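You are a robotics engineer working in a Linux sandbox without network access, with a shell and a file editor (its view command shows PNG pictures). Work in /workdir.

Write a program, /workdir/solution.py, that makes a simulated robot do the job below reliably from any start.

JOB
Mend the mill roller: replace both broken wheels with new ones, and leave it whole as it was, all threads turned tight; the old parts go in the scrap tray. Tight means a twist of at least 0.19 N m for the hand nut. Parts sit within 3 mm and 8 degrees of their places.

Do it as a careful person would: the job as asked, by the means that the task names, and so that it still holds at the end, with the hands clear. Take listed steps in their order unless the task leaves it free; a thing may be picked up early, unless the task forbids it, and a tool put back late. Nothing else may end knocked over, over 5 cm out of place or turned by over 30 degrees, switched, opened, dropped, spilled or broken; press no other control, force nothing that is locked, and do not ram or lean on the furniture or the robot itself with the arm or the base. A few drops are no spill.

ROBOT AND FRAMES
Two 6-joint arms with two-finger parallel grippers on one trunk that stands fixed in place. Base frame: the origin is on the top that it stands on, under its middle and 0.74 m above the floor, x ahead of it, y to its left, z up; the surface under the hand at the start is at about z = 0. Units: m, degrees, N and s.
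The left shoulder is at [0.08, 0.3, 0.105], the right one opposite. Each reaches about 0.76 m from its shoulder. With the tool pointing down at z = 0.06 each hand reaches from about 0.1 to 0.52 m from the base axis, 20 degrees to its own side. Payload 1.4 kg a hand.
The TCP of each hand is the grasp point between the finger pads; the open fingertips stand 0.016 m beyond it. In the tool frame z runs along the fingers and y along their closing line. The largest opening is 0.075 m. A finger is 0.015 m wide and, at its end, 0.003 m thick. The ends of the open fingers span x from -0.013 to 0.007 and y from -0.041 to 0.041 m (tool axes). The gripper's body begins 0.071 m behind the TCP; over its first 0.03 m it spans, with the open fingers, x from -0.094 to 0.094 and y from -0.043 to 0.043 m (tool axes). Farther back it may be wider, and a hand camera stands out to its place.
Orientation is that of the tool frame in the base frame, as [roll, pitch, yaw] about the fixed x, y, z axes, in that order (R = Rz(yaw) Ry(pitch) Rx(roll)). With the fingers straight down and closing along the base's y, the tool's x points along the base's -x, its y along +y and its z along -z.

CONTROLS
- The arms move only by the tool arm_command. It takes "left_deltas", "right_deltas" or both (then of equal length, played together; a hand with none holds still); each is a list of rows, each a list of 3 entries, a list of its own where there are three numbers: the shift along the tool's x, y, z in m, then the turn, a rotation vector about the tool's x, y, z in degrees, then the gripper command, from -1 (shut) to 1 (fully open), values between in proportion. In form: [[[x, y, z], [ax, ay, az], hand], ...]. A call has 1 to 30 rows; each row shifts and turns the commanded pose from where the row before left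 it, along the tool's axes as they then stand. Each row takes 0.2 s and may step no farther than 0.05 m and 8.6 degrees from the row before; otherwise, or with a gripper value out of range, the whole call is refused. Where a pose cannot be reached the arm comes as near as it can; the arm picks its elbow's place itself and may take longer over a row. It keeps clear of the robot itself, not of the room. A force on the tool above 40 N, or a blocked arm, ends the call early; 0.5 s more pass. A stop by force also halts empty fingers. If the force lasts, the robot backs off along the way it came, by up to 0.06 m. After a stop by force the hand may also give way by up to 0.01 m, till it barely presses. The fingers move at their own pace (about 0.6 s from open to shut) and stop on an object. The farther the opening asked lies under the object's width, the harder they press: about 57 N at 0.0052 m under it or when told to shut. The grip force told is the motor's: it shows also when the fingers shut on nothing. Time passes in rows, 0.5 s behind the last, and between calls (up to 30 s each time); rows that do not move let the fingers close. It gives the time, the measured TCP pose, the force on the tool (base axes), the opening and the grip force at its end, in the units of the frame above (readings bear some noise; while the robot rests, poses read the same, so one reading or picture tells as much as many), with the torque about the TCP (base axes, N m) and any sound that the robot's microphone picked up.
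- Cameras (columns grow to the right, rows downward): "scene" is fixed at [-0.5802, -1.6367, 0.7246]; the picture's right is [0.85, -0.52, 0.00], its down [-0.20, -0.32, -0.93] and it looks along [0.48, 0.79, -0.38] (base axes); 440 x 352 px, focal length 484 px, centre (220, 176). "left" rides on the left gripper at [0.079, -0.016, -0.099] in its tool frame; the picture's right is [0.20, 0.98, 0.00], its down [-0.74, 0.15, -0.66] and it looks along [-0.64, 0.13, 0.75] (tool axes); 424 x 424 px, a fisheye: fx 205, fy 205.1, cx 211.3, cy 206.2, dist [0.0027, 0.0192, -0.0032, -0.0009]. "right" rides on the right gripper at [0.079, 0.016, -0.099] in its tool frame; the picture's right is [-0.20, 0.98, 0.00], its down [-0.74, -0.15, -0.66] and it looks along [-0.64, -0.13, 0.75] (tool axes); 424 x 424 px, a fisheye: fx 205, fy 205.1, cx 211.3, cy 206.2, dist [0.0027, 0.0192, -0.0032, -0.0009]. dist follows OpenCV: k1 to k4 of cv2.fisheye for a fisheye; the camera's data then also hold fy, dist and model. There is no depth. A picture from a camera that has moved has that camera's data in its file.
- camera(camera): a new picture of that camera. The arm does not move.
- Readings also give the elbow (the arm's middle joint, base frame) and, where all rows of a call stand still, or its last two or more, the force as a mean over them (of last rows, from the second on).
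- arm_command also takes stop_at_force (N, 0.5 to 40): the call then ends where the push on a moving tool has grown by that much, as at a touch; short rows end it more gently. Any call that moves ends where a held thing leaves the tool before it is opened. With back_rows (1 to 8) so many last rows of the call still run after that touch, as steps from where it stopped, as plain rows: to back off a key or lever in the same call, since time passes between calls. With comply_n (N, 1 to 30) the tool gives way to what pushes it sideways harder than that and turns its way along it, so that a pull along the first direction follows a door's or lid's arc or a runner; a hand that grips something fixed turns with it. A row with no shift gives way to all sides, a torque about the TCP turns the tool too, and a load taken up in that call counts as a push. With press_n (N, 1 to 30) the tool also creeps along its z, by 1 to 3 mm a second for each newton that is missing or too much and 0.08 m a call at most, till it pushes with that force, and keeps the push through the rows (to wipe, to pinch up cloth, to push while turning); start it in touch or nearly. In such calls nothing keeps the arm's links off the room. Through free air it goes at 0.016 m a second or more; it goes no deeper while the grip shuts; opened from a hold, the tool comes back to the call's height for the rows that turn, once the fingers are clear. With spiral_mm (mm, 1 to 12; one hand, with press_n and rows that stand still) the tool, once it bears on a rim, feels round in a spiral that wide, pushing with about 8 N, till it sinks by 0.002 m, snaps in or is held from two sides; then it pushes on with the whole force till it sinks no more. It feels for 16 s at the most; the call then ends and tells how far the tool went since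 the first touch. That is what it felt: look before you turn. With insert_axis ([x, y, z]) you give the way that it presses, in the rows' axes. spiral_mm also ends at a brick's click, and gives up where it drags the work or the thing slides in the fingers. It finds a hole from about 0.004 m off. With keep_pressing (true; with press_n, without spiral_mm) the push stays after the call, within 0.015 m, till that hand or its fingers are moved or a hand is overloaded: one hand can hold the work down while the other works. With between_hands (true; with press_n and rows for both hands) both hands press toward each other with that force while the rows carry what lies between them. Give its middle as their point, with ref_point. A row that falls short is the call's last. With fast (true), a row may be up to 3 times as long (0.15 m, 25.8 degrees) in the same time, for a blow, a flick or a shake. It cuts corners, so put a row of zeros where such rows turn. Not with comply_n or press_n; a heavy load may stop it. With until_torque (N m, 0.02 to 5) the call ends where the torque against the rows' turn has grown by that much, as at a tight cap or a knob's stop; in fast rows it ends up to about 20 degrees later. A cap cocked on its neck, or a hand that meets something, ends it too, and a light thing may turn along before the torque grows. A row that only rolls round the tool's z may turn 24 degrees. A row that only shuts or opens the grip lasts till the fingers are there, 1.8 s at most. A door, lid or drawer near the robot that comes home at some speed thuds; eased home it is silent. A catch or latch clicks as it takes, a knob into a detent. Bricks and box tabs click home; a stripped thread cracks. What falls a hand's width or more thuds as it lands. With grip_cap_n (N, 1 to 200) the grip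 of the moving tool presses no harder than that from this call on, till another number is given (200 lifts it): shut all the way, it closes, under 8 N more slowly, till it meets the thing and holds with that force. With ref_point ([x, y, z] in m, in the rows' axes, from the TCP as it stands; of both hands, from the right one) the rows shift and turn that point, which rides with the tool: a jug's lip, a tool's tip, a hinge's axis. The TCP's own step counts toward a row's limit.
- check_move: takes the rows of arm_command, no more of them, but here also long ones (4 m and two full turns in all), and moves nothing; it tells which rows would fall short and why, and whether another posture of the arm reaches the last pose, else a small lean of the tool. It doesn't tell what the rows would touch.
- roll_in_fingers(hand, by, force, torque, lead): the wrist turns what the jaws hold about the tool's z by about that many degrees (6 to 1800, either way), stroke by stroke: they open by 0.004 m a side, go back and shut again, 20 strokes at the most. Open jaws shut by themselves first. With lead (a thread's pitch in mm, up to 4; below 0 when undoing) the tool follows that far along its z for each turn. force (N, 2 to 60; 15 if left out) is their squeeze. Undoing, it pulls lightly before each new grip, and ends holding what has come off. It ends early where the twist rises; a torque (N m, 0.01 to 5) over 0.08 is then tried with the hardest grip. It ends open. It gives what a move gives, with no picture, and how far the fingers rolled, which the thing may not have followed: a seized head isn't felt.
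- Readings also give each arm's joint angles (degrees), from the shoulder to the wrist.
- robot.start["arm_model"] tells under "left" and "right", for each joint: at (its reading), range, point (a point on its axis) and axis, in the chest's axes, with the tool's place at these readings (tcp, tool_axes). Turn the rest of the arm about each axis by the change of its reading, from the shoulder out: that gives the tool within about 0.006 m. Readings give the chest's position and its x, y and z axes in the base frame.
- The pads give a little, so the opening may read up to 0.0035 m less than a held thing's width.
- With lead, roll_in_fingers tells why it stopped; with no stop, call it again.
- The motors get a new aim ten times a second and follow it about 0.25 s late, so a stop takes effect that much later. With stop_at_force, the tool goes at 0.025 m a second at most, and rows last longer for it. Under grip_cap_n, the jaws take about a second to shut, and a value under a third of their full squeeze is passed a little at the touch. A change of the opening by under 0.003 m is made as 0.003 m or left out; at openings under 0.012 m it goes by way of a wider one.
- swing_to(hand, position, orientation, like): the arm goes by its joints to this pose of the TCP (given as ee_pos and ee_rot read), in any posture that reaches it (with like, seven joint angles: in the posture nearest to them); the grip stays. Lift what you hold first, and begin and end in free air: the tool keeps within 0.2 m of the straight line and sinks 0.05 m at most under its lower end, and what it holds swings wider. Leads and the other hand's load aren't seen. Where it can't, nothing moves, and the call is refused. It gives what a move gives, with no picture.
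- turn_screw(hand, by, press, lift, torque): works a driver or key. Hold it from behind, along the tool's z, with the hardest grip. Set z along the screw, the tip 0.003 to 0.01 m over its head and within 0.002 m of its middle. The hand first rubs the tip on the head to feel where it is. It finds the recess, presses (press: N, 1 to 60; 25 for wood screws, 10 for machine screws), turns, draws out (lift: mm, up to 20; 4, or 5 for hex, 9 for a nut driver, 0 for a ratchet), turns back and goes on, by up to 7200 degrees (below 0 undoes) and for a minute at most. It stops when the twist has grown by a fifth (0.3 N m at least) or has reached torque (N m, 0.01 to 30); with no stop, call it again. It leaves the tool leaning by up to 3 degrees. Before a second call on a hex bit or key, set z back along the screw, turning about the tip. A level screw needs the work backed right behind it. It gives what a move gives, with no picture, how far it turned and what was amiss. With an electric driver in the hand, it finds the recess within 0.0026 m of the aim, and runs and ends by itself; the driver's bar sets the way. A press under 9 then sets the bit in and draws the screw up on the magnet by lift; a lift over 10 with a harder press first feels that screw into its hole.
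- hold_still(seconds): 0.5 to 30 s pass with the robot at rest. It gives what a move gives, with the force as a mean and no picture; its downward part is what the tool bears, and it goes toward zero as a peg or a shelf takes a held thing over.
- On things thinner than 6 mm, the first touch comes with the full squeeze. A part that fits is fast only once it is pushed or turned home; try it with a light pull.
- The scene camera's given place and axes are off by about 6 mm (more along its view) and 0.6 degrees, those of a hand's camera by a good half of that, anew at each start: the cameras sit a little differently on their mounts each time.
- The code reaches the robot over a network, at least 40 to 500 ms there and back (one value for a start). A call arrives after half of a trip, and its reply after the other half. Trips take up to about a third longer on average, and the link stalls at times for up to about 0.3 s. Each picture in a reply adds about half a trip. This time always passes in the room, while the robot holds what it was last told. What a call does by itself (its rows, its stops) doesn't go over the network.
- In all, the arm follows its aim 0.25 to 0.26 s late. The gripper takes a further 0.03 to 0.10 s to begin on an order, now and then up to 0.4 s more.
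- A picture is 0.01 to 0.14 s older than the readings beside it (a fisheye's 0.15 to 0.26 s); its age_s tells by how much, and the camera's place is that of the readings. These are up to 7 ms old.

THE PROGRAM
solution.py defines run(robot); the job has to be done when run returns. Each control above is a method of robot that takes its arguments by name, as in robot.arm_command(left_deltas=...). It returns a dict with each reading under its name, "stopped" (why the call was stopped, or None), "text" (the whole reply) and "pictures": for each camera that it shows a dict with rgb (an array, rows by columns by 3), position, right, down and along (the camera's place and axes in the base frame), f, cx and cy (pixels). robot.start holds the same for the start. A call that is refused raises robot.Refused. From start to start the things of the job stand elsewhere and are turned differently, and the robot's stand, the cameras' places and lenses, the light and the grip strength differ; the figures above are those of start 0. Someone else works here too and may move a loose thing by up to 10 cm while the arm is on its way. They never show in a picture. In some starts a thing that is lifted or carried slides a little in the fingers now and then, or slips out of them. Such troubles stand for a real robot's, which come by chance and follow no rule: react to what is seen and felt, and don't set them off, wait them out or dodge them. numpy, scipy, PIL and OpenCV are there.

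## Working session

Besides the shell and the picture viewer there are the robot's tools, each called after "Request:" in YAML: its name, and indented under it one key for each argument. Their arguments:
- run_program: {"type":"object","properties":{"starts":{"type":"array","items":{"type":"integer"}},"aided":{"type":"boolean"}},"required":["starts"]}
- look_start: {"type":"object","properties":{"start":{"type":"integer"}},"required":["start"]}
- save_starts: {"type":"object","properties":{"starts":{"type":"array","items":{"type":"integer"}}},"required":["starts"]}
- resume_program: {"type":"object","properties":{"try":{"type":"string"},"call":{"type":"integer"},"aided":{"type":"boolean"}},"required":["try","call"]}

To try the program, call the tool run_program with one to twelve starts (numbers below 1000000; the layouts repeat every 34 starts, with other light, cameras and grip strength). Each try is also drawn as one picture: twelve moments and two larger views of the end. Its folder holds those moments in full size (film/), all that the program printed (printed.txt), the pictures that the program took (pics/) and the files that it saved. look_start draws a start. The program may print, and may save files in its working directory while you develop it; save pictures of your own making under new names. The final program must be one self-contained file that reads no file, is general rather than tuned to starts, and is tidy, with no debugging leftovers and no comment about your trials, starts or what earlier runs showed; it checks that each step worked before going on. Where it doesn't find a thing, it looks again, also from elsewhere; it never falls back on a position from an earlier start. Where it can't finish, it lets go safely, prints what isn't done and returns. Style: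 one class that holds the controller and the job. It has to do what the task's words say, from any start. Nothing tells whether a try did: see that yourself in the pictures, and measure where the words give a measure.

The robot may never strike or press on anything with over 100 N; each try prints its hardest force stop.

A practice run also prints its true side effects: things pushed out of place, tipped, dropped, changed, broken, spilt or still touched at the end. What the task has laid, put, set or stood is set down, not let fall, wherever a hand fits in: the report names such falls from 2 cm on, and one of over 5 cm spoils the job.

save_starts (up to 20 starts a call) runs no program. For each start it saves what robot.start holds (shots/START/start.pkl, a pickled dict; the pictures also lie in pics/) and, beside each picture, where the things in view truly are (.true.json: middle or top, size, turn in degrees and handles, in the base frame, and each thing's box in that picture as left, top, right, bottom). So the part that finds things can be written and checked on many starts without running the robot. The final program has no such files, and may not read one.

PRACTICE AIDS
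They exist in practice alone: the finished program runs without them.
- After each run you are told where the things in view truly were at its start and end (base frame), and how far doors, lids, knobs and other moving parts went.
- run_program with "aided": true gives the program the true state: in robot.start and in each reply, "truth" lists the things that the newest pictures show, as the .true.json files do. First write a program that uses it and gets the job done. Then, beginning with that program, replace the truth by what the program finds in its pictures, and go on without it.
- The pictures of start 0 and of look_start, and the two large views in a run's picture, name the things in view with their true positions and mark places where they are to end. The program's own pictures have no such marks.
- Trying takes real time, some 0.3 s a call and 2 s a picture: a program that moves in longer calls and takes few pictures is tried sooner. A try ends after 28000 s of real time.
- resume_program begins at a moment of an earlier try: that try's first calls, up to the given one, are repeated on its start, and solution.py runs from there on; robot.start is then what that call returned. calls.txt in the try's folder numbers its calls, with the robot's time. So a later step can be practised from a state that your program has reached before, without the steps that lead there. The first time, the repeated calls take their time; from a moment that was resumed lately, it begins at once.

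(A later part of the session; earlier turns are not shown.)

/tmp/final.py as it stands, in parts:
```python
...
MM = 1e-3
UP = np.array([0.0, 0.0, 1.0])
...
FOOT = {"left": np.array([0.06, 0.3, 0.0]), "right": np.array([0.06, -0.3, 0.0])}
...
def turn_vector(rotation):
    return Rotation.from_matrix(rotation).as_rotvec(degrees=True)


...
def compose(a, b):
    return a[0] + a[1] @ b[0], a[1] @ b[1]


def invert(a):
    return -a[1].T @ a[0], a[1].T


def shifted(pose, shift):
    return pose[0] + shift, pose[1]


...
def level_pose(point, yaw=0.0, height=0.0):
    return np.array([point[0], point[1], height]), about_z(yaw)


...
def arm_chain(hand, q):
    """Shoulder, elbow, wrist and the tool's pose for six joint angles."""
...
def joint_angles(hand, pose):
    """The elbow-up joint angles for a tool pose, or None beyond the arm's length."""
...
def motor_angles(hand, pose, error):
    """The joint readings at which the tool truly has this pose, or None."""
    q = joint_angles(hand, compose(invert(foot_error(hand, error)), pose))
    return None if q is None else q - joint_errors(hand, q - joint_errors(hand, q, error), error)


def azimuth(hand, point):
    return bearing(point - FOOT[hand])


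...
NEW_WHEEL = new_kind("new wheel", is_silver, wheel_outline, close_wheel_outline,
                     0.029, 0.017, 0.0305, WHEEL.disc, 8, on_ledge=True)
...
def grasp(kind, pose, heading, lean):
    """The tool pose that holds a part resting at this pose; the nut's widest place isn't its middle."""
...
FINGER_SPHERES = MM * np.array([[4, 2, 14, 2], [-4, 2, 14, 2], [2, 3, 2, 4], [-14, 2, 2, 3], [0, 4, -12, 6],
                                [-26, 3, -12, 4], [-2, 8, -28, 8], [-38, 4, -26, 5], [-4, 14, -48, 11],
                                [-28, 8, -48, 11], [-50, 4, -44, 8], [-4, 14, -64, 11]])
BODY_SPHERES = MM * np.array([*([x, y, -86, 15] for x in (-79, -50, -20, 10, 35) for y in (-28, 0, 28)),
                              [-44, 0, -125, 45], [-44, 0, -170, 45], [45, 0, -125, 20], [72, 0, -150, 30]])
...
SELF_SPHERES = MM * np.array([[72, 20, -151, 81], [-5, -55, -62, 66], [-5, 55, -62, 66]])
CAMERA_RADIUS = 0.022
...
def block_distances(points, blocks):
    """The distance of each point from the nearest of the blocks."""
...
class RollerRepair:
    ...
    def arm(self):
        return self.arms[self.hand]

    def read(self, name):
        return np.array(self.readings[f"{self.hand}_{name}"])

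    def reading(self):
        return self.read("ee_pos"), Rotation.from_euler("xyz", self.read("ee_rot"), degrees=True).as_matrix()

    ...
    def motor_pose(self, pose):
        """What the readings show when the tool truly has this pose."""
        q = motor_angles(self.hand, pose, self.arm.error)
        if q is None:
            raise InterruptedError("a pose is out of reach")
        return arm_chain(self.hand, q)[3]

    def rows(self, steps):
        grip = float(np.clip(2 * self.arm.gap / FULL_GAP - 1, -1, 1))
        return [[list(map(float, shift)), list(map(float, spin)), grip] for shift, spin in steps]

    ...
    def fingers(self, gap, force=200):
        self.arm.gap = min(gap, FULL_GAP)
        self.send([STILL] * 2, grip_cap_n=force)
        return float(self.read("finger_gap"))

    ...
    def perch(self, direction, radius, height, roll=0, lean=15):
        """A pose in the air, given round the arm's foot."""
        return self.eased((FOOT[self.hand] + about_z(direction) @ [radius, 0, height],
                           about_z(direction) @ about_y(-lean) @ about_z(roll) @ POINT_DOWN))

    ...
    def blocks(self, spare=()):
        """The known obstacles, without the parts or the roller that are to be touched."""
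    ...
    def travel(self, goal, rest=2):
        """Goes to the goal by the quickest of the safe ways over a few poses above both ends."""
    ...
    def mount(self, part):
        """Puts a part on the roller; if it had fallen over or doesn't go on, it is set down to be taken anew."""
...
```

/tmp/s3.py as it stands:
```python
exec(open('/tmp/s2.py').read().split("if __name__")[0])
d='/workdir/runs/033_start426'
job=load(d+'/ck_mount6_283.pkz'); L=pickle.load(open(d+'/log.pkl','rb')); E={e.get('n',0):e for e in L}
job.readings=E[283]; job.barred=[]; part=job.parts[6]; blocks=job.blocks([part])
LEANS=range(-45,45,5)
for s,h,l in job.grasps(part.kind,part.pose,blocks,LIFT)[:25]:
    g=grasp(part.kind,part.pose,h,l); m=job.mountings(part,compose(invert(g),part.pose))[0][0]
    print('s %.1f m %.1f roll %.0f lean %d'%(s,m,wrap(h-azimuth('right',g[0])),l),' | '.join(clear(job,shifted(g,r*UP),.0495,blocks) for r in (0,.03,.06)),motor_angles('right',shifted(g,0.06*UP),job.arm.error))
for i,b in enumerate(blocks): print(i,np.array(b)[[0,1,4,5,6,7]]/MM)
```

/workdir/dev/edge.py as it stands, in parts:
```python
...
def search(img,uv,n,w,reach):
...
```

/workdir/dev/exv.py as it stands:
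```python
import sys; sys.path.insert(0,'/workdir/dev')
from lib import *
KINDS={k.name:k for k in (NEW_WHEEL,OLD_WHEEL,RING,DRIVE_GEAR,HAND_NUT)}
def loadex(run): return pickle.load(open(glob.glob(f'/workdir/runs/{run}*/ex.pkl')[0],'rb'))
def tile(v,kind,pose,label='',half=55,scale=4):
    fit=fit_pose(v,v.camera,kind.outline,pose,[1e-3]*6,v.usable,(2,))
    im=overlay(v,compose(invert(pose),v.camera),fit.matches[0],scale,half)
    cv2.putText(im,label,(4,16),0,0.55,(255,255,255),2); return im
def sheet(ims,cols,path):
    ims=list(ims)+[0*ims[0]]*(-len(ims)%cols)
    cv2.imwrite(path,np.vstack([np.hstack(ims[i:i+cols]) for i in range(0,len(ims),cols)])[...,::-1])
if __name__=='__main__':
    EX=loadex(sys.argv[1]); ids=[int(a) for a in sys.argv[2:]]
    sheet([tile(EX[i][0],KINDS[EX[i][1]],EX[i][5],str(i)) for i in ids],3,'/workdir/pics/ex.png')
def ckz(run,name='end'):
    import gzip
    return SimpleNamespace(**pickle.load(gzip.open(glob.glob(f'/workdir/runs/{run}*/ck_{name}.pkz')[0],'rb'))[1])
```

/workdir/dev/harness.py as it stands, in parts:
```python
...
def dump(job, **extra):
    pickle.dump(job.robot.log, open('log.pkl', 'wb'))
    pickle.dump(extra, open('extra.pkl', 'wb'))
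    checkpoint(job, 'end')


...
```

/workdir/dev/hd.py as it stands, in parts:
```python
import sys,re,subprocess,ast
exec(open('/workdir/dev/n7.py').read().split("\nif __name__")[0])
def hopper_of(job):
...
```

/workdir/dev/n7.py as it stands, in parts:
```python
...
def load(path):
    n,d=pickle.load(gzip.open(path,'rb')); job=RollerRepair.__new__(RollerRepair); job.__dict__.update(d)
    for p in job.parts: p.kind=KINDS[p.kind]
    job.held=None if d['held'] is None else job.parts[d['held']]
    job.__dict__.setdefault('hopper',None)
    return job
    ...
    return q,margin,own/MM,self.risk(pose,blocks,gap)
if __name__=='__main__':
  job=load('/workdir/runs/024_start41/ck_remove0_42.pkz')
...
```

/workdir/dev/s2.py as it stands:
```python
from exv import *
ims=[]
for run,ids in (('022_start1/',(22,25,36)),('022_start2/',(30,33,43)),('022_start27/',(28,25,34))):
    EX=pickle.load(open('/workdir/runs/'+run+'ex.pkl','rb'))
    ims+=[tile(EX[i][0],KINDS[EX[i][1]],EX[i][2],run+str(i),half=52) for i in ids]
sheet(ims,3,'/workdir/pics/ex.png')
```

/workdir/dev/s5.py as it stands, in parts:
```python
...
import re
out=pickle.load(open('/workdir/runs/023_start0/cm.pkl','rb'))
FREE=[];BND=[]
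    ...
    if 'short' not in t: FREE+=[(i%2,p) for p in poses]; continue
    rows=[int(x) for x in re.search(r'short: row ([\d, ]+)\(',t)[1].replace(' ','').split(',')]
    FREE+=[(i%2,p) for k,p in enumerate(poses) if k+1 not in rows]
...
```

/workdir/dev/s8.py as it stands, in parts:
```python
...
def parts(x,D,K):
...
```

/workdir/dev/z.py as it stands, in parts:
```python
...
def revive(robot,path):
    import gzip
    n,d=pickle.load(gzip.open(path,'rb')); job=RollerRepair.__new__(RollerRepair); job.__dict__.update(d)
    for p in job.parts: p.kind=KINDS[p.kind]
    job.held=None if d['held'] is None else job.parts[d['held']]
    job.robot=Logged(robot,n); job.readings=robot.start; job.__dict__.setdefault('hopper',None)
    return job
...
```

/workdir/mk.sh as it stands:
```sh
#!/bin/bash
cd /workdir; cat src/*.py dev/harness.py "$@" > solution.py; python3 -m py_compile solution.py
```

```bash
cd /workdir && sed -i '1s/.*/exec(open("\/tmp\/s2.py").read().rsplit("\\nif __name__",1)[0])/' /tmp/s3.py && python3 /tmp/s3.py; grep -l check_move dev/*.py
```

```text
s 33.0 m inf roll 57 lean -10   4 f1 b5 own   2 |  21 cam b7 own   9 |  32 f14 b9 own  18 [ 73.  -19.  132.1  75.2  95.4 -36.2]
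s 33.2 m inf roll 58 lean -5   4 f1 b5 own   3 |  18 body14 b7 own   4 |  29 body14 b7 own  14 [ 69.7 -23.3 133.5  74.   92.5 -39.8]
s 34.8 m inf roll 63 lean -15   4 f1 b5 own   6 |  27 body14 b7 own   8 |  34 f12 b9 own  15 [ 78.2 -16.  131.8  76.4  98.6 -36.5]
s 35.2 m inf roll 57 lean -15   4 f1 b5 own   2 |  25 cam b7 own  11 |  33 f14 b9 own  21 [ 75.8 -14.5 130.8  76.5  97.8 -32.9]
s 35.9 m inf roll 63 lean -10   4 f1 b5 own   5 |  23 body14 b7 own   3 |  34 f14 b9 own  12 [ 75.  -20.3 133.   75.2  95.9 -40.1]
s 37.7 m inf roll 52 lean 0   4 f12 b3 own  -2 |   9 cam b7 own   4 |  22 body14 b7 own  15 [ 64.4 -26.6 134.4  72.7  89.2 -39.1]
s 37.7 m inf roll 62 lean -20   4 f1 b5 own   5 |  29 f13 b3 own  12 |  34 f12 b9 own  18 [ 80.8 -11.5 130.7  77.7 101.  -33.2]
s 39.2 m inf roll 58 lean 0   4 f1 b5 own   0 |  14 body14 b7 own  -1 |  24 body14 b7 own  10 [ 65.7 -27.4 134.8  73.   89.2 -43.8]
s 39.4 m inf roll 51 lean -10   4 f12 b3 own  -2 |  16 cam b7 own   8 |  31 f14 b9 own  18 [ 70.9 -17.7 131.4  75.1  94.8 -32.3]
s 39.6 m 2.6 roll 53 lean 5   3 f12 b3 own  -1 |   8 body14 b7 own  -1 |  18 body14 b7 own  11 [ 60.2 -30.8 135.7  72.   85.6 -43.1]
s 39.9 m inf roll 56 lean -20   4 f1 b5 own   3 |  29 f13 b3 own  11 |  33 f14 b9 own  20 [ 78.1  -9.9 129.4  77.9 100.  -30. ]
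s 40.3 m inf roll 68 lean -20   4 f1 b5 own   8 |  30 f13 b3 own   5 |  36 f12 b9 own  12 [ 83.4 -13.3 131.9  77.4 101.9 -36.5]
s 40.5 m 0.6 roll -112 lean 15   4 f12 b5 own   0 |  21 f7 b9 own  -2 |  25 f21 b7 own   9 [ 53.1 -32.  135.7  82.5 103.7 112.2]
s 41.2 m inf roll 51 lean -15   4 f12 b3 own  -1 |  21 cam b7 own   8 |  31 f14 b9 own  18 [ 73.4 -13.1 129.8  76.6  97.1 -29.4]
s 41.9 m inf roll 64 lean -5   4 f1 b5 own  -0 |  19 body14 b7 own  -2 |  30 body14 b7 own   9 [ 71.3 -24.4 134.1  74.2  92.8 -44.1]
s 42.3 m inf roll 68 lean -15   4 f1 b5 own   4 |  26 body14 b7 own   1 |  35 f8 b7 own  10 [ 80.5 -17.6 132.9  76.3  99.4 -40.2]
s 42.8 m inf roll 61 lean -25   4 f1 b5 own   5 |  29 f13 b3 own  13 |  34 f12 b9 own  21 [ 83.   -7.  129.5  79.  103.  -30.2]
s 43.0 m inf roll 50 lean -20   4 f12 b3 own   1 |  27 cam b7 own   9 |  32 f14 b9 own  18 [ 75.5  -8.5 128.3  78.2  99.  -26.8]
s 44.0 m inf roll 67 lean -25   4 f1 b5 own   7 |  30 f13 b3 own  10 |  36 f12 b9 own  14 [ 85.9  -8.8 131.   78.7 104.1 -33.2]
s 44.0 m inf roll 56 lean -25   4 f1 b5 own   4 |  29 f13 b3 own  11 |  33 f12 b9 own  19 [ 80.1  -5.3 128.1  79.4 101.8 -27.3]
s 45.0 m inf roll 50 lean -25   4 f1 b5 own   4 |  28 f13 b3 own  10 |  32 f14 b9 own  17 [ 77.2  -3.8 126.8  79.8 100.7 -24.3]
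s 45.7 m inf roll 16 lean -20   4 f13 b3 own   0 |  14 f21 b9 own   6 |  21 f23 b8 own  13 [ 59.1  -3.1 123.8  79.5  92.6  -8. ]
s 45.9 m inf roll 44 lean -20   4 f12 b3 own  -1 |  25 cam b7 own   7 |  31 f14 b9 own  15 [ 72.8  -7.2 127.3  78.5  98.  -23.6]
s 46.2 m inf roll 44 lean -25   4 f12 b3 own   3 |  28 f18 b9 own   9 |  31 f14 b9 own  16 [ 74.3  -2.5 125.7  80.2  99.4 -21.4]
s 46.8 m inf roll 15 lean -25   3 f15 b3 own   6 |  12 f20 b9 own  10 |  21 f23 b8 own  16 [ 59.7   1.8 121.7  81.7  93.1  -7.3]
0 [ 0.  0.  0.  0. 52. 60.]
1 [  0.   0.   0.   0.  45. 110.]
2 [ -70.    0.   65.    0.   25. 1000.]
3 [ 224.1 -201.2   70.    55.     3.    12. ]
4 [ 60. 300.  36. 100.  12.   5.]
5 [  60. -300.   36.  100.   12.    5.]
6 [  60.  300.    0.    0.   80. 1000.]
7 [  60. -300.    0.    0.   50.  145.]
8 [ 224.1 -201.2    0.     0.    12.   158. ]
9 [ 224.1 -201.2    0.     0.    29.    80. ]
10 [ 189.1 -578.     0.    60.     2.    30. ]
11 [ 247.1 -500.    80.     0.     2.    30. ]
12 [ 189.1 -422.     0.    60.     2.    30. ]
13 [ 131.1 -500.    80.     0.     2.    30. ]
14 [500. 236. 117. 117.  10. 143.]
15 [177.1 -45.6   0.    0.   24.   27.5]
16 [ 99.3 -83.3   0.    0.   28.5  15. ]
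17 [ 407.4 -206.5    0.     0.    15.     9.8]
18 [ 189.6 -535.7    0.     0.    29.    21. ]
19 [119.8  34.1   0.    0.   15.    9.8]
20 [ 188.6 -465.6    0.     0.    29.    21. ]
21 [270.  -36.9   0.    0.   29.   17. ]
dev/t7.py
dev/z3.py
```

```bash
cd /workdir && cat dev/t7.py | head -60; grep -n -B3 -A12 check_move dev/z3.py | head -60; sed -n '/== mount new wheel 6/,+14p' runs/024_start18/trace.txt | cut -c1-170
```

```text
def run(robot):
    job=revive(robot,'/workdir/runs/024_start41/ck_remove0_42.pkz')
    az=azimuth(job.hand,job.roller[0])
    job.travel(job.perch(az,0.2,0.24))
    job.fingers(0.05)
    p=job.parts[5]
    seen=set()
    for lean in (15,20,25,30,35):
        out=[]
        for roll in (-51,-45,-39,-33,-27,-21,-15,21,27,33,39,45):
            g=grasp(p.kind,p.pose,az+roll,lean)
            sh,sp=compose(invert(job.reading()),job.motor_pose(g))
            r=robot.check_move(right_deltas=job.rows([(sh,turn_vector(sp))]))
            t=r['text']
            import re
            m=re.findall(r'[\d.]+',t)
            ok='short' not in t or 'No row' in t
            out.append('%d:%s'%(roll,'ok' if ok else 'X'))
            key=re.sub(r'[\d.]+','',t)
            if key not in seen: seen.add(key); print(t[:400])
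            print(lean,roll,t[:300],file=LOG,flush=True)
        print(lean,*out)
3-    job.move(job.perch(40,0.2,0.25),rest=2)
4-    def check(poses):
5-        path=[job.reading()]+poses; mv=[compose(invert(a),b) for a,b in zip(path,path[1:])]
6:        r=robot.check_move(right_deltas=job.rows([(s,turn_vector(t)) for s,t in mv])); return r
7-    g=(np.array([.133,-.205,.028]),attitude(-14,15))
8-    r=check([g]); print(r)
9-    r=check([shifted(g,0.15*UP),shifted(g,0.06*UP),shifted(g,0.04*UP),g,shifted(g,0.1*UP)]); print(r['text'])
10-    r=check([g,(g[0],attitude(50,15)),(g[0],attitude(20,15))]); print(r['text'])
11-    r=check([shifted(g,0.15*UP)]); print(r)
12-    rng=np.random.default_rng(0); out=[]
13-    t0=time.time()
14-    while len(out)<700:
15-        if len(out)%2: p=FOOT['right']+about_z(rng.uniform(-40,110))@[rng.uniform(.09,.19),0,0]
16-        else: p=about_z(rng.uniform(-110,60))@[rng.uniform(.08,.2),0,0]
17-        R=attitude(azimuth('right',p)+rng.uniform(-100,100),rng.choice([10,15,20,25,30,35]))
18-        poses=[(p+z*UP,R) for z in np.arange(0.21,0.015,-0.01)]
 334  583s == mount new wheel 6
 335  584s grasp new wheel roll 55 lean 0
 337  592s examine#28 new wheel exp (128.6 -208.8 0.0|0.0 t0.0) got (132.7 -204.9 -0.0|33.3 t0.4) share 1.00 good 107 
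 337  592s grasp new wheel roll -109 lean 15
 339  599s examine#29 new wheel exp (132.7 -204.9 -0.0|33.3 t0.0) got (126.4 -213.6 -2.7|33.1 t2.0) share 1.00 good 96 
 340  601s OOR row 1 (row 1: the arm would meet the robot's body; short by 0.01 m and 2.0 degrees) (168.8 -152.9 66.9|128.5 t160.4)
 340  601s TROUBLE the arm does not get to a pose
 340  601s == mount new wheel 6
 341  602s grasp new wheel roll 71 lean -15
 342  606s OOR row 13 (row 13: joint 4 at its end (1 is at the shoulder); short by 0.008 m and 4.0 degrees) (151.4 -184.5 197.9|-145.5 t168.7)
 342  606s TROUBLE the arm does not get to a pose
 342  606s == mount new wheel 6
 343  607s grasp new wheel roll 71 lean -15
 345  611s examine#30 new wheel exp (126.4 -213.6 -2.7|33.1 t0.0) got (132.4 -206.2 -0.6|33.0 t0.8) share 1.00 good 115 
 345  611s grasp new wheel roll 53 lean 5
 348  619s == mount new wheel 6
 349  620s grasp new wheel roll -49 lean 10
 351  625s examine#32 new wheel exp (132.7 -205.1 0.5|33.3 t0.0) got (132.6 -205.2 -0.6|32.9 t0.3) share 0.97 good 103 
 351  625s grasp new wheel roll -50 lean 10
 353  627s examine#33 new wheel exp (132.6 -205.2 -0.6|32.9 t0.0) got (132.1 -205.1 0.7|33.1 t0.3) share 0.96 good 98 
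 359  635s press (2,) {'rows': 5}  [ 0.8 -0.8  1.7]
 360  637s take gap 30.6 at (132.1 -205.1 3.9|33.1 t0.0) hold [ 1.08  0.   24.43]
 363  642s examine#34 new wheel HELD (225.6 -200.7 171.4|90.0 t0.7) got (225.9 -200.5 167.3|89.4 t1.4) share 0.79 good 88 
 365  644s examine#35 new wheel HELD (222.3 -200.1 169.8|90.3 t0.4) got (222.5 -200.2 169.9|90.5 t0.5) share 0.72 good 80 
 370  651s press (6,) {'rows': 10} (224.1 -199.8 140.5|90.1 t0.2) [1.9 1.4 1.3]
 372  656s press (6,) {} (223.0 -199.4 78.5|90.5 t0.5) [ 1.1 -0.2  6. ]
 374  659s == mount spacer 4
 375  660s grasp spacer roll 0 lean 15
 377  665s examine#36 spacer exp (153.5 47.9 0.0|135.1 t0.0) got (154.7 48.9 -5.9|135.6 t0.9) share 0.92 good 70 
 377  665s grasp spacer roll 1 lean 15
```

```bash
cd /workdir && sed -n 18,40p dev/z3.py; cat > dev/t9.py <<'E'
def run(robot):
    import re
    job=revive(robot,'/workdir/runs/033_start426/ck_mount6_275.pkz')
    place=np.array([0.134,-0.2055,0.0]); az=azimuth('right',place)
    job.fingers(0.0495)
    job.travel(job.perch(az,0.17,0.24))
    def check(poses):
        path=[job.reading()]+poses; mv=[compose(invert(a),b) for a,b in zip(path,path[1:])]
        return robot.check_move(right_deltas=job.rows([(s,turn_vector(t)) for s,t in mv]))
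    out=[]
    for lean in range(-40,30,5):
        for roll in range(-112,113,8):
            g=grasp(NEW_WHEEL,level_pose(place),az+roll,lean)
            poses=[shifted(g,z*UP) for z in (0.09,0.075,0.06,0.05,0.04,0.03,0.02,0.01,0.0)]
            qs=[motor_angles('right',p,job.arm.error) for p in poses]
            if min(map(joint_margin,qs))<1: continue
            mp=[job.motor_pose(p) for p in poses]
            r=check(mp); out.append((roll,lean,mp,r['text']))
    pickle.dump(out,open('chk.pkl','wb')); print(len(out)); print(out[0][3][:500]); print(out[100][3][:500])
E
./mk.sh dev/z.py dev/t9.py
```

```text
        poses=[(p+z*UP,R) for z in np.arange(0.21,0.015,-0.01)]
        poses=[q for q in poses if joint_margin(joint_angles('right',q))>1]
        if len(poses)<3: continue
        try: out.append((poses,check(poses)['text']))
        except robot.Refused as e: out.append((poses,'REF'+str(e)))
    pickle.dump(out,open('cm.pkl','wb'))
```

Request:
resume_program:
  try: "033_start426"
  call: 275

```text
start 426: the program ran to its end; ended at 515 s after 309 calls; force stops 0; side effects: none; picture: runs/034_start426/film.png
truly, at the start (base frame, m): crusher wheel middle [0.225, -0.2, 0.034], turned -90.0 degrees; spacer middle [0.225, -0.2, 0.048], turned -90.0 degrees; crusher wheel middle [0.225, -0.2, 0.061], turned -90.0 degrees; spacer middle [0.225, -0.2, 0.075], turned -90.0 degrees; crusher wheel middle [0.134, -0.204, 0.009], turned -57.0 degrees; spacer middle [0.225, -0.2, 0.101], turned -90.0 degrees; crusher wheel middle [0.27, -0.032, 0.009], turned 5.0 degrees; spacer middle [0.225, -0.2, 0.128], turned -90.0 degrees; drive gear middle [0.225, -0.2, 0.141], turned -90.0 degrees; hand nut middle [0.223, -0.2, 0.163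], turned -90.0 degrees; broken wheel middle [0.225, -0.2, 0.088], turned -90.0 degrees; broken wheel middle [0.225, -0.2, 0.115], turned -90.0 degrees; scrap top [0.19, -0.5, 0.004], turned -90.0 degrees; apple mill hopper middle [0.5, 0.24, 0.072], turned -82.0 degrees; leaflet middle [0.422, -0.556, 0.133], turned -75.0 degrees; scrap tray middle [0.19, -0.5, 0.015], turned -90.0 degrees
truly, at the end (base frame, m): crusher wheel middle [0.225, -0.2, 0.035], turned -90.0 degrees; spacer middle [0.225, -0.2, 0.048], turned -90.0 degrees; crusher wheel middle [0.225, -0.2, 0.061], turned -90.0 degrees; spacer middle [0.225, -0.2, 0.075], turned -90.0 degrees; crusher wheel middle [0.134, -0.204, 0.009], turned -57.0 degrees; spacer middle [0.119, 0.037, 0.005], turned -40.0 degrees; crusher wheel middle [0.27, -0.032, 0.009], turned 5.0 degrees; spacer middle [0.411, -0.205, 0.005], turned -105.0 degrees; drive gear middle [0.099, -0.082, 0.008], turned -55.0 degrees; hand nut middle [0.177, -0.043, 0.014], turned -132.0 degrees; broken wheel middle [0.189, -0.465, 0.013], turned 158.0 degrees; broken wheel middle [0.191, -0.537, 0.013], turned 164.0 degrees; scrap top [0.19, -0.5, 0.004], turned -90.0 degrees; scrap tray middle [0.19, -0.5, 0.015], turned -90.0 degrees; apple mill hopper middle [0.5, 0.24, 0.072], turned -82.0 degrees
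307
right hand would fall short: row 1, 4, 5, 6, 7, 8, 9 (row 1: joint 4 at its end (1 is at the shoulder); short by 0.053 m and 50.0 degrees; another posture of the arm reaches the last pose)
every row is in reach
```

```bash
cd /workdir && ls runs/*/cm.pkl; cat > /tmp/s4.py <<'E'
exec(open("/tmp/s2.py").read().rsplit("\nif __name__",1)[0])
import re
d='/workdir/runs/033_start426'
job=load(d+'/ck_mount6_283.pkz'); part=job.parts[6]; blocks=job.blocks([part])
out=pickle.load(open('/workdir/runs/034_start426/chk.pkl','rb'))
def own_of(mp):
    q=joint_angles('right',mp); shoulder, elbow, wrist, read = arm_chain('right', q)
    centres = read[0] + SELF_SPHERES[:, :3] @ read[1].T
    return (np.linalg.norm(centres - np.linspace(shoulder, elbow, 14)[:, None], axis=-1) - SELF_SPHERES[:, 3]).min()
T={}
for roll,lean,mp,t in out:
    m=re.search(r'short: row ([\d, ]+)',t); bad=[int(x) for x in m[1].replace(',',' ').split()] if m else []
    T[roll,lean]=('.' if not bad else 'x' if bad==[1] else 'X')+'%3.0f'%(min(map(own_of,mp))/MM)
print('     '+' '.join('%4d'%l for l in range(-40,30,5)))
for roll in range(-112,113,8): print('%4d '%roll+' '.join(T.get((roll,l),'    ') for l in range(-40,30,5)))
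print(set(re.sub(r'[\d.]+(, )?','',t) for *_,t in out))
E
python3 /tmp/s4.py
```

```text
runs/023_start0/cm.pkl
      -40  -35  -30  -25  -20  -15  -10   -5    0    5   10   15   20   25
-112 X-22 X-22 X-21 X-20 X-19 X-17 X-15 X-13 X-10 X -8                    
-104 x-17 .-18 .-19 X-19 X-19 X-19 X-18 X-17 X-15 X-13 X-11               
 -96      x-11 .-13 .-15 .-16 .-17 .-18 X-18 X-18 X-17 X-16 X-14          
 -88           . -6 . -8 .-11 .-13 .-15 .-17 X-18 X-19 X-19 X-19 X-18     
 -80           x  3 . -0 . -4 . -8 .-11 .-14 .-16 X-19 X-20 X-21 X-22 X-21
 -72                .  8 .  4 . -1 . -5 . -9 .-13 .-16 X-19 X-22 X-23 X-25
 -64                x 17 . 12 .  7 .  2 . -3 . -7 .-12 X-16 X-20 X-23 X-25
 -56                x 26 . 21 . 15 . 10 .  5 . -1 . -6 X-11 X-15 X-20 X-23
 -48                     . 29 . 24 . 18 . 12 .  7 .  1 . -4 X-10 X-14 X-19
 -40                     . 29 . 27 . 25 . 20 . 14 .  8 .  3 . -3 X -8 X-13
 -32                     . 24 . 21 . 17 . 14 . 11 .  9 .  8 .  4 . -1 X -6
 -24                     . 19 . 14 . 10 .  5 .  1 X -3 X -6 X -7 X -7 X -6
 -16                     x 14 .  8 .  3 . -4 X -9 X-15 X-19 X-22 X-23 X-22
  -8                     x 10 .  3 X -3 X-11 X-18 X-25 X-32 X-37 X-40 X-41
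   0                     x  6 X -2 X -9 X-18 X-26 X-34 X-43 X-51 X-57 X-60
   8                     X  2 X -5 X-13 X-22 X-31 X-40 X-50 X-60 X-70 X-78
  16                     X -0 X -8 X-15 X-24 X-33 X-41 X-50 X-58 X-63 X-62
  24                     X -2 X -9 X-15 X-23 X-31 X-37 X-43 X-46 X-46 X-43
  32                     X -2 X -8 X-14 X-20 X-25 X-29 X-32 X-32 X-29 X-26
  40                     X -2 X -7 X-11 X-15 X-17 X-19 X-19 X-17 X-14 X-11
  48                     X -1 X -4 X -6 X -8 X -8 X -8 X -6 X -9 X-13 X-18
  56                X  4 X  1 X  1 X -0 X  0 X -0 X -5 X-10 X-15 X-19 X-22
  64                X  5 X  4 X  6 X  2 X -3 X -7 X-12 X-16 X-20 X-23 X-25
  72           X  6 X  6 X  3 X -1 X -5 X -9 X-13 X-17 X-20 X-22 X-24 X-25
  80           X  2 X -2 X -5 X -9 X-12 X-15 X-18 X-20 X-21 X-22 X-23     
  88      X -4 X -7 X-10 X-12 X-15 X-17 X-19 X-20 X-21 X-21 X-20 X-19     
  96      X-13 X-15 X-17 X-18 X-19 X-20 X-20 X-20 X-19 X-18 X-16          
 104 X-19 X-20 X-21 X-21 X-21 X-21 X-20 X-19 X-17 X-15 X-13               
 112 X-25 X-25 X-24 X-23 X-21 X-20 X-18 X-15 X-13 X-10                    
{"right hand would fall short: row  (row : the arm would meet the robot's body; short by  m and  degrees; no clear posture reaches the last pose from here; it does with the tool turned by [---] degrees about the base axes)", 'right hand would fall short: row  (row : joint  at its end ( is at the shoulder); short by  m and  degrees; no clear posture reaches the last pose from here)', "right hand would fall short: row  (row : the arm would meet the robot's body; short by  m and  degrees; no clear posture reaches the last pose from here)", "right hand would fall short: row  (row : the arm would meet the robot's body; short by  m and  degrees; another posture of the arm reaches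 the last pose)", 'every row is in reach', "right hand would fall short: row  (row : the arm would meet the robot's body; short by  m and  degrees; no clear posture reaches the last pose from here; it does with the tool turned by [-] degrees about the base axes)", "right hand would fall short: row  (row : the arm would meet the robot's body; short by  m and  degrees; no clear posture reaches the last pose from here; it does with the tool turned by [] degrees about the base axes)", 'right hand would fall short: row  (row : joint  at its end ( is at the shoulder); short by  m and  degrees; no clear posture reaches the last pose from here; it does with the tool turned by [--] degrees about the base axes)', 'right hand would fall short: row  (row : joint  at its end ( is at the shoulder); short by  m and  degrees; another posture of the arm reaches the last pose)', "right hand would fall short: row  (row : the arm would meet the robot's body; short by  m and  degrees; no clear posture reaches the last pose from here; it does with the tool turned by [--] degrees about the base axes)"}
```

```bash
cd /workdir && cat > dev/selffit.py <<'E'
exec(open('/workdir/dev/n7.py').read().split("\nif __name__")[0])
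import re
from scipy.optimize import minimize
def rows_of(t):
    m=re.search(r'short: row ([\d, ]+)',t); return [int(x) for x in m[1].replace(',',' ').split()] if m else []
def data():
    D=[]
    A=[(p,t,0) for p,t in pickle.load(open('/workdir/runs/023_start0/cm.pkl','rb')) if not t.startswith('REF')]
    for f in sorted(glob.glob('/workdir/runs/*/chk.pkl')): A+=[(o[2],o[3],1) for o in pickle.load(open(f,'rb'))]
    for poses,t,src in A:
        bad=rows_of(t)
        if bad and "robot's body" not in t and bad!=[1] and not src: continue
        for i,p in enumerate(poses):
            if i==0 or (i>0 and i in bad and (i+1) in bad and (i-1) in bad and (i-2) in bad): continue
            if np.linalg.norm((p[0]-FOOT['right'])[:2])>0.2 or np.linalg.norm(p[0][:2])<0.2: continue
            q=joint_angles('right',p); s,e,w,r=arm_chain('right',q)
            D.append((*( (x-r[0])@r[1]/MM for x in (FOOT['right'],s,e)),(i+1) in bad,src))
    return [np.array(x) for x in zip(*D)]
if __name__=='__main__':
    F,S,E,y,src=data(); print(len(y),y.mean(),src.mean())
    def seg(c,a,b):
        d=b-a; t=np.clip(((c[None]-a[:,None])*d[:,None]).sum(-1)/(d*d).sum(-1)[:,None],0,1)
        return np.linalg.norm(c[None]-a[:,None]-t[...,None]*d[:,None],axis=-1)
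    def dist(x,K,base):
        P=x[:4*K].reshape(K,4); D=seg(P[:,:3],S,E)-P[:,3]
        return D.min(1)
    def err(x,K,base,s):
        d=dist(x,K,base)*np.where(y,-1,1); return np.logaddexp(0,-d/s).sum()*s
    x0=(SELF_SPHERES/MM).ravel(); d=dist(x0,3,0); print('old wrong',((d<0)!=y)[src==0].sum(),((d<0)!=y)[src==1].sum())
    rng=np.random.default_rng(0)
    for K in (2,3,4):
        best=None
        for trial in range(8):
            x=np.r_[x0,[-30,30,-90,50]][:4*K] if K!=2 else x0[[0,1,2,3,8,9,10,11]] if trial%2 else x0[:8]
            x=x+rng.normal(size=len(x))*12
            for s in (3,1): x=minimize(err,x,(K,0,s),method='BFGS',options=dict(maxiter=80)).x
            e=err(x,K,0,1)
            if best is None or e<best[0]: best=e,x
        d=dist(best[1],K,0); w=(d<0)!=y
        print(K,'loss %.0f wrong'%best[0],w[src==0].sum(),w[src==1].sum(),'worst',np.sort(d[w])[[0,-1]] if w.any() else '',best[1].reshape(K,4).round().tolist(),flush=True)
E
time python3 dev/selffit.py
```

```text
5009 0.21521261728888003 0.4046715911359553
old wrong 157 617
2 loss 2601 wrong 228 292 worst [-28.4  31.7] [[64.0, 24.0, -165.0, 91.0], [-23.0, 2.0, -70.0, 105.0]]
3 loss 1859 wrong 177 248 worst [-20.6  33.2] [[67.0, 23.0, -159.0, 87.0], [-11.0, -31.0, -62.0, 74.0], [1.0, 43.0, -67.0, 66.0]]
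4 loss 1649 wrong 170 208 worst [-19.   33.2] [[68.0, 22.0, -157.0, 85.0], [-11.0, -31.0, -62.0, 74.0], [24.0, 79.0, -61.0, 31.0], [-11.0, 27.0, -68.0, 77.0]]
real	0m45.541s
user	0m45.685s
sys	0m0.040s
```

```bash
cd /workdir && cat > /tmp/s5.py <<'E'
exec(open("/workdir/dev/selffit.py").read().rsplit("\nif __name__",1)[0])
out=pickle.load(open('/workdir/runs/034_start426/chk.pkl','rb'))
T={(r,l):''.join('X' if i+1 in rows_of(t) else '.' for i in range(9)) for r,l,mp,t in out}
print('     '+' '.join('%9d'%l for l in range(-35,30,5)))
for roll in range(-112,113,8): print('%4d '%roll+' '.join(T.get((roll,l),' '*9) for l in range(-35,30,5)))
E
python3 /tmp/s5.py
```

```text
           -35       -30       -25       -20       -15       -10        -5         0         5        10        15        20        25
-112 ...XXXXXX ...XXXXXX ...XXXXXX ...XXXXXX ...XXXXXX ...XXXXXX ...XXXXXX ....XXXXX ....XXXXX                                        
-104 ......... ......... .......X. ......XXX .....XXXX .....XXXX .....XXXX .....XXXX ......XXX ......XXX                              
 -96 X........ ......... ......... ......... ......... ......... .......XX .......XX ......XXX ......XXX ......XXX                    
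 -88           ......... ......... ......... ......... ......... ......... ........X .......XX .......XX ......XXX ......XXX          
 -80           X........ ......... ......... ......... ......... ......... ......... ........X ......XXX .....XXXX .....XXXX .....XXXX
 -72                     ......... ......... ......... ......... ......... ......... ......... .....XXXX ....XXXXX ....XXXXX ....XXXXX
 -64                     X........ ......... ......... ......... ......... ......... ......... .....XXXX ....XXXXX ...XXXXXX ...XXXXXX
 -56                     X........ ......... ......... ......... ......... ......... ......... .......XX ....XXXXX ....XXXXX ...XXXXXX
 -48                               ......... ......... ......... ......... ......... ......... ......... ......XXX ....XXXXX ...XXXXXX
 -40                               ......... ......... ......... ......... ......... ......... ......... ......... .....XXXX ....XXXXX
 -32                               ......... ......... ......... ......... ......... ......... ......... ......... ......... .....XXXX
 -24                               ......... ......... ......... ......... ......... ........X .......XX ......XXX ......XXX .....XXXX
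 -16                               X........ ......... ......... ......... .......XX ......XXX .....XXXX .....XXXX ....XXXXX ....XXXXX
  -8                               X........ ......... .......XX ......XXX ....XXXXX ...XXXXXX ..XXXXXXX ..XXXXXXX .XXXXXXXX .XXXXXXXX
   0                               X........ .......XX .....XXXX ....XXXXX ...XXXXXX ..XXXXXXX .XXXXXXXX .XXXXXXXX XXXXXXXXX XXXXXXXXX
   8                               X.......X ......XXX .....XXXX ...XXXXXX ..XXXXXXX ..XXXXXXX .XXXXXXXX .XXXXXXXX XXXXXXXXX XXXXXXXXX
  16                               X.......X ......XXX .....XXXX ...XXXXXX ..XXXXXXX ..XXXXXXX .XXXXXXXX .XXXXXXXX XXXXXXXXX XXXXXXXXX
  24                               ........X ......XXX .....XXXX ....XXXXX ...XXXXXX ..XXXXXXX ..XXXXXXX .XXXXXXXX .XXXXXXXX XXXXXXXXX
  32                               ........X ......XXX .....XXXX ....XXXXX ...XXXXXX ..XXXXXXX ..XXXXXXX ..XXXXXXX .XXXXXXXX .XXXXXXXX
  40                               .......XX ......XXX ......XXX .....XXXX ....XXXXX ....XXXXX ....XXXXX ....XXXXX .....XXXX ....XXXXX
  48                               .....XXXX .....XXXX .....XXXX .....XXXX .....XXXX .....XXXX .....XXXX .....XXXX ....XXXXX ...XXXXXX
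  56                     X....XXXX .....XXXX .....XXXX .....XXXX .....XXXX .....XXXX .....XXXX .....XXXX ....XXXXX ...XXXXXX ...XXXXXX
  64                     .....XXXX .....XXXX .....XXXX .....XXXX .....XXXX .....XXXX .....XXXX .....XXXX ....XXXXX ...XXXXXX ...XXXXXX
  72           X...XXXXX ....XXXXX ....XXXXX ....XXXXX ....XXXXX ....XXXXX ....XXXXX ....XXXXX ....XXXXX ....XXXXX ....XXXXX ...XXXXXX
  80           X...XXXXX ....XXXXX ....XXXXX ....XXXXX ....XXXXX ....XXXXX ....XXXXX .....XXXX .....XXXX .....XXXX ....XXXXX          
  88 X...XXXXX ....XXXXX ....XXXXX ....XXXXX ....XXXXX ....XXXXX .....XXXX .....XXXX .....XXXX .....XXXX .....XXXX ......XXX          
  96 X...XXXXX ....XXXXX ....XXXXX ....XXXXX .....XXXX .....XXXX .....XXXX .....XXXX .....XXXX .....XXXX ......XXX                    
 104 ....XXXXX ....XXXXX ....XXXXX .....XXXX .....XXXX .....XXXX .....XXXX .....XXXX .....XXXX ......XXX                              
 112 ...XXXXXX ...XXXXXX ...XXXXXX ...XXXXXX ...XXXXXX ...XXXXXX ...XXXXXX ....XXXXX ....XXXXX                                        
```

```bash
cd /workdir && head -3 dev/z3.py && cat > dev/selffit2.py <<'E'
exec(open("/workdir/dev/selffit.py").read().rsplit("\nif __name__",1)[0])
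def data():
    D=[]
    A=[(p,t,0,75) for p,t in pickle.load(open('/workdir/runs/023_start0/cm.pkl','rb')) if not t.startswith('REF')]
    for f in sorted(glob.glob('/workdir/runs/*/chk.pkl')): A+=[(o[2],o[3],1,o[4] if len(o)>4 else 49.5) for o in pickle.load(open(f,'rb'))]
    for poses,t,src,gap in A:
        bad=rows_of(t)
        if bad and "robot's body" not in t and bad!=[1] and not src: continue
        for i,p in enumerate(poses):
            if i==0 or (i in bad and (i+1) in bad and (i-1) in bad and (i-2) in bad): continue
            if np.linalg.norm((p[0]-FOOT['right'])[:2])>0.2 or np.linalg.norm(p[0][:2])<0.2: continue
            q=joint_angles('right',p); s,e,w,r=arm_chain('right',q)
            D.append(((r[0]-FOOT['right'])/MM,r[1],(s-FOOT['right'])/MM,(e-FOOT['right'])/MM,(i+1) in bad,src,gap))
    return [np.array(x) for x in zip(*D)]
P,R,S,E,y,src,gap=data(); print(len(y))
def seg(c,a,b):
    a=np.broadcast_to(a,P.shape)[:,None]; d=np.broadcast_to(b,P.shape)[:,None]-a; t=np.clip(((c-a)*d).sum(-1)/(d*d).sum(-1),0,1)
    return np.linalg.norm(c-a-t[...,None]*d,axis=-1)
def world(c): return P[:,None]+np.einsum('nij,nkj->nki',R,np.broadcast_to(c,(len(P),*c.shape[-2:])))
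def parts(x):
    A=x[:8].reshape(2,4); d1=seg(world(A[:,:3]),S,E)-A[:,3]
    f=x[8:12]; k=x[12]; L,h=x[13:15]
    c=np.stack([np.stack([f[0]+0*gap,s*(f[1]+k*(gap-49.5)/2),f[2]+0*gap],1) for s in (-1,1)],1)
    d2=seg(world(c),[0,-L,h],[0,L,h])-f[3]
    g=x[15:19]; c=np.stack([np.stack([g[0]+0*gap,s*(g[1]+x[19]*(gap-49.5)/2),g[2]+0*gap],1) for s in (-1,1)],1)
    d3=seg(world(c),S,E)-g[3]
    return np.c_[d1,d2,d3]
def err(x,s): return np.logaddexp(0,-parts(x).min(1)*np.where(y,-1,1)/s).sum()*s
if __name__=='__main__':
  rng=np.random.default_rng(1); best=None
  for trial in range(10):
    x=np.r_[72,20,-151,81,-20,0,-80,80, -10,35,-20,70,0.5,80,5, -5,40,-62,60,0.5]
    x=x+rng.normal(size=len(x))*np.where(np.abs(x)==0.5,0.2,8)
    for s in (3,1): x=minimize(err,x,(s,),method='BFGS',options=dict(maxiter=100)).x
    e=err(x,1); D=parts(x); d=D.min(1); w=(d<0)!=y
    print('loss %.0f wrong'%e,w[src==0].sum(),w[src==1].sum(),np.sort(d[w])[[0,-1]],x.round(1).tolist(),np.bincount(D.argmin(1)[y]),flush=True)
E
time python3 dev/selffit2.py
```

```text
def run(robot):
    job=RollerRepair(Logged(robot)); job.raise_arms(); job.hand='left'; job.stow(); job.hand='right'
    job.move(job.perch(40,0.2,0.25),rest=2)
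5009
loss 681 wrong 121 104 [-12.1  15.4] [73.8, 20.6, -139.6, 74.3, 28.8, -87.3, -205.7, 44.0, -44.4, 85.6, -107.5, 63.5, -3.6, 109.4, 107.1, -5.3, 35.0, -59.5, 66.6, 1.2] [427  11  77 277 158 128]
loss 673 wrong 108 90 [-13.2  16.2] [72.5, 20.1, -146.1, 77.5, -80.1, -8.2, -154.1, 143.2, -9.7, 15.5, -1.2, 67.9, -3.3, 78.6, 25.5, -3.9, 36.4, -58.2, 64.8, 1.1] [433  97  17 260 138 133]
loss 766 wrong 126 104 [-13.6  18. ] [72.0, 20.1, -147.6, 78.4, -25.0, 4.4, -80.1, 70.3, -6.2, 28.6, -17.3, 62.6, 1.1, 69.6, 38.3, -8.8, 31.4, -60.5, 70.7, 1.1] [433   0  53 247 188 157]
loss 766 wrong 126 104 [-13.6  18. ] [72.0, 20.1, -147.5, 78.4, -21.4, -3.3, -88.6, 78.4, -6.2, 28.6, -17.3, 62.6, -5.5, 69.6, 38.3, -8.8, 31.4, -60.5, 70.7, 1.1] [433   4  63 237 184 157]
loss 643 wrong 114 76 [-13.5  15.5] [72.1, 20.1, -147.0, 78.1, -72.4, 0.1, -128.3, 132.2, -6.4, 31.4, -20.7, 61.5, -5.8, 71.1, 39.1, -2.3, 38.2, -58.8, 62.8, 1.1] [434 124  30 222 141 127]
loss 766 wrong 126 104 [-13.6  18. ] [72.0, 20.1, -147.6, 78.4, -9.6, 1.5, -88.5, 68.9, -6.3, 28.5, -17.3, 62.7, 1.1, 69.6, 38.2, -8.8, 31.4, -60.4, 70.7, 1.1] [432   4  53 248 184 157]
loss 766 wrong 126 104 [-13.6  18. ] [72.0, 20.1, -147.6, 78.4, -7.7, 4.4, -94.2, 72.3, -6.3, 28.6, -17.4, 62.7, 1.1, 69.7, 38.2, -8.8, 31.4, -60.4, 70.7, 1.1] [432   4  53 248 184 157]
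loss 648 wrong 112 73 [-13.2  16.5] [72.7, 20.2, -146.0, 77.3, -75.0, -0.9, -138.0, 138.2, -7.8, 27.6, -9.2, 61.3, 1.1, 70.3, 33.6, -1.9, 38.3, -58.5, 62.4, 1.1] [434 143   2 238 139 122]
loss 766 wrong 126 104 [-13.6  18. ] [72.0, 20.1, -147.6, 78.4, -17.1, 0.6, -68.4, 70.7, -6.3, 28.6, -17.3, 62.7, 1.1, 69.6, 38.3, -8.8, 31.4, -60.4, 70.7, 1.1] [432   3  53 248 185 157]
loss 643 wrong 113 75 [-13.4  15.7] [72.3, 20.1, -147.0, 78.0, -70.8, 0.1, -127.7, 131.3, -6.3, 31.5, -20.7, 61.5, -5.8, 71.0, 39.2, -2.3, 38.2, -58.8, 62.8, 1.1] [432 127  30 221 141 127]
real	3m23.658s
user	3m23.784s
sys	0m0.048s
```

```bash
cd /workdir && cat > /tmp/s6.py <<'E'
exec(open("/tmp/s2.py").read().rsplit("\nif __name__",1)[0])
import re
d='/workdir/runs/033_start426'
job=load(d+'/ck_mount6_283.pkz'); part=job.parts[6]; blocks=job.blocks([part])
out=pickle.load(open('/workdir/runs/034_start426/chk.pkl','rb'))
place=np.array([0.134,-0.2055,0.0]); az=azimuth('right',place)
def cl(t,gap,b):
    finger = FINGER_SPHERES + [0, gap / 2, 0, 0]
    S=np.array([[*job.arm.mount[0], CAMERA_RADIUS], *BODY_SPHERES, *finger, *finger * [1, -1, 1, 1]])
    return (block_distances(t[0]+S[:,:3]@t[1].T,b)-S[:,3]).min()/MM
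T={}
for roll,lean,mp,t in out:
    if 'body' in t: continue
    g=grasp(NEW_WHEEL,level_pose(place),az+roll,lean)
    T[roll,lean]='%3.0f %3.0f %3.0f'%tuple(min(cl(shifted(g,z*UP),0.0495,b) for z in np.arange(0,0.101,0.01)) for b in ([blocks[7]],blocks[8:10],[blocks[3]]))
print('base stack plate\n    '+'|'.join('%11d'%l for l in range(-30,20,5)))
for roll in range(-104,-7,8): print('%4d'%roll+'|'.join(T.get((roll,l),' '*11) for l in range(-30,20,5)))
E
python3 /tmp/s6.py; ls runs/033_start426/pics | tail -32 | head -12
```

```text
base stack plate
            -30|        -25|        -20|        -15|        -10|         -5|          0|          5|         10|         15
-104 17  -4   1|           |           |           |           |           |           |           |           |           
 -96 23  -7   1| 22  -6   2| 21  -4   3| 20  -2   4| 20   0   5|           |           |           |           |           
 -88 29 -12   1| 27 -10   2| 26  -9   3| 24  -8   4| 22  -7   5| 21  -5   7|           |           |           |           
 -80 34 -19   1| 31 -18   3| 28 -17   4| 26 -15   5| 25 -12   6| 24  -9   8| 22  -9   9|           |           |           
 -72           | 34 -23   4| 30 -21   5| 26 -22   7| 24 -19   8| 22 -19   9| 21 -19  11| 21 -12  13|           |           
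 -64           | 37 -31   7| 32 -34   8| 27 -32   9| 23 -27  10| 19 -22  12| 17 -17  13| 15  -9  15|           |           
 -56           | 41 -42   8| 34 -46  11| 28 -42  12| 22 -33  13| 17 -22  14| 13 -12  16| 10  -4  18|           |           
 -48           |           | 38 -55  11| 30 -46  12| 23 -35  13| 17 -24  14| 11 -16  16|  6  -7  18|  2   3  20|           
 -40           |           | 36 -43   8| 30 -39   9| 25 -31  10| 17 -21  12| 10 -10  13|  4  -3  15| -2   5  17| -6  14  19
 -32           |           | 31 -30   5| 23 -29   7| 18 -25   8| 13 -25   9|  5 -20  11| -3 -11  13|-10  -1  15|-14   9  17
 -24           |           | 25 -20   4| 17 -19   5| 10 -16   6|  3 -15   8| -2 -16   9|           |           |           
 -16           |           | 21 -15   3| 11 -13   4|  2 -11   5| -6  -8   7|           |           |           |           
  -8           |           | 17  -7   3|  6  -6   4|           |           |           |           |           |           
343_right.json
343_right.png
347_right.json
347_right.png
353_right.json
353_right.png
355_right.json
355_right.png
359_right.json
359_right.png
361_right.json
361_right.png
```

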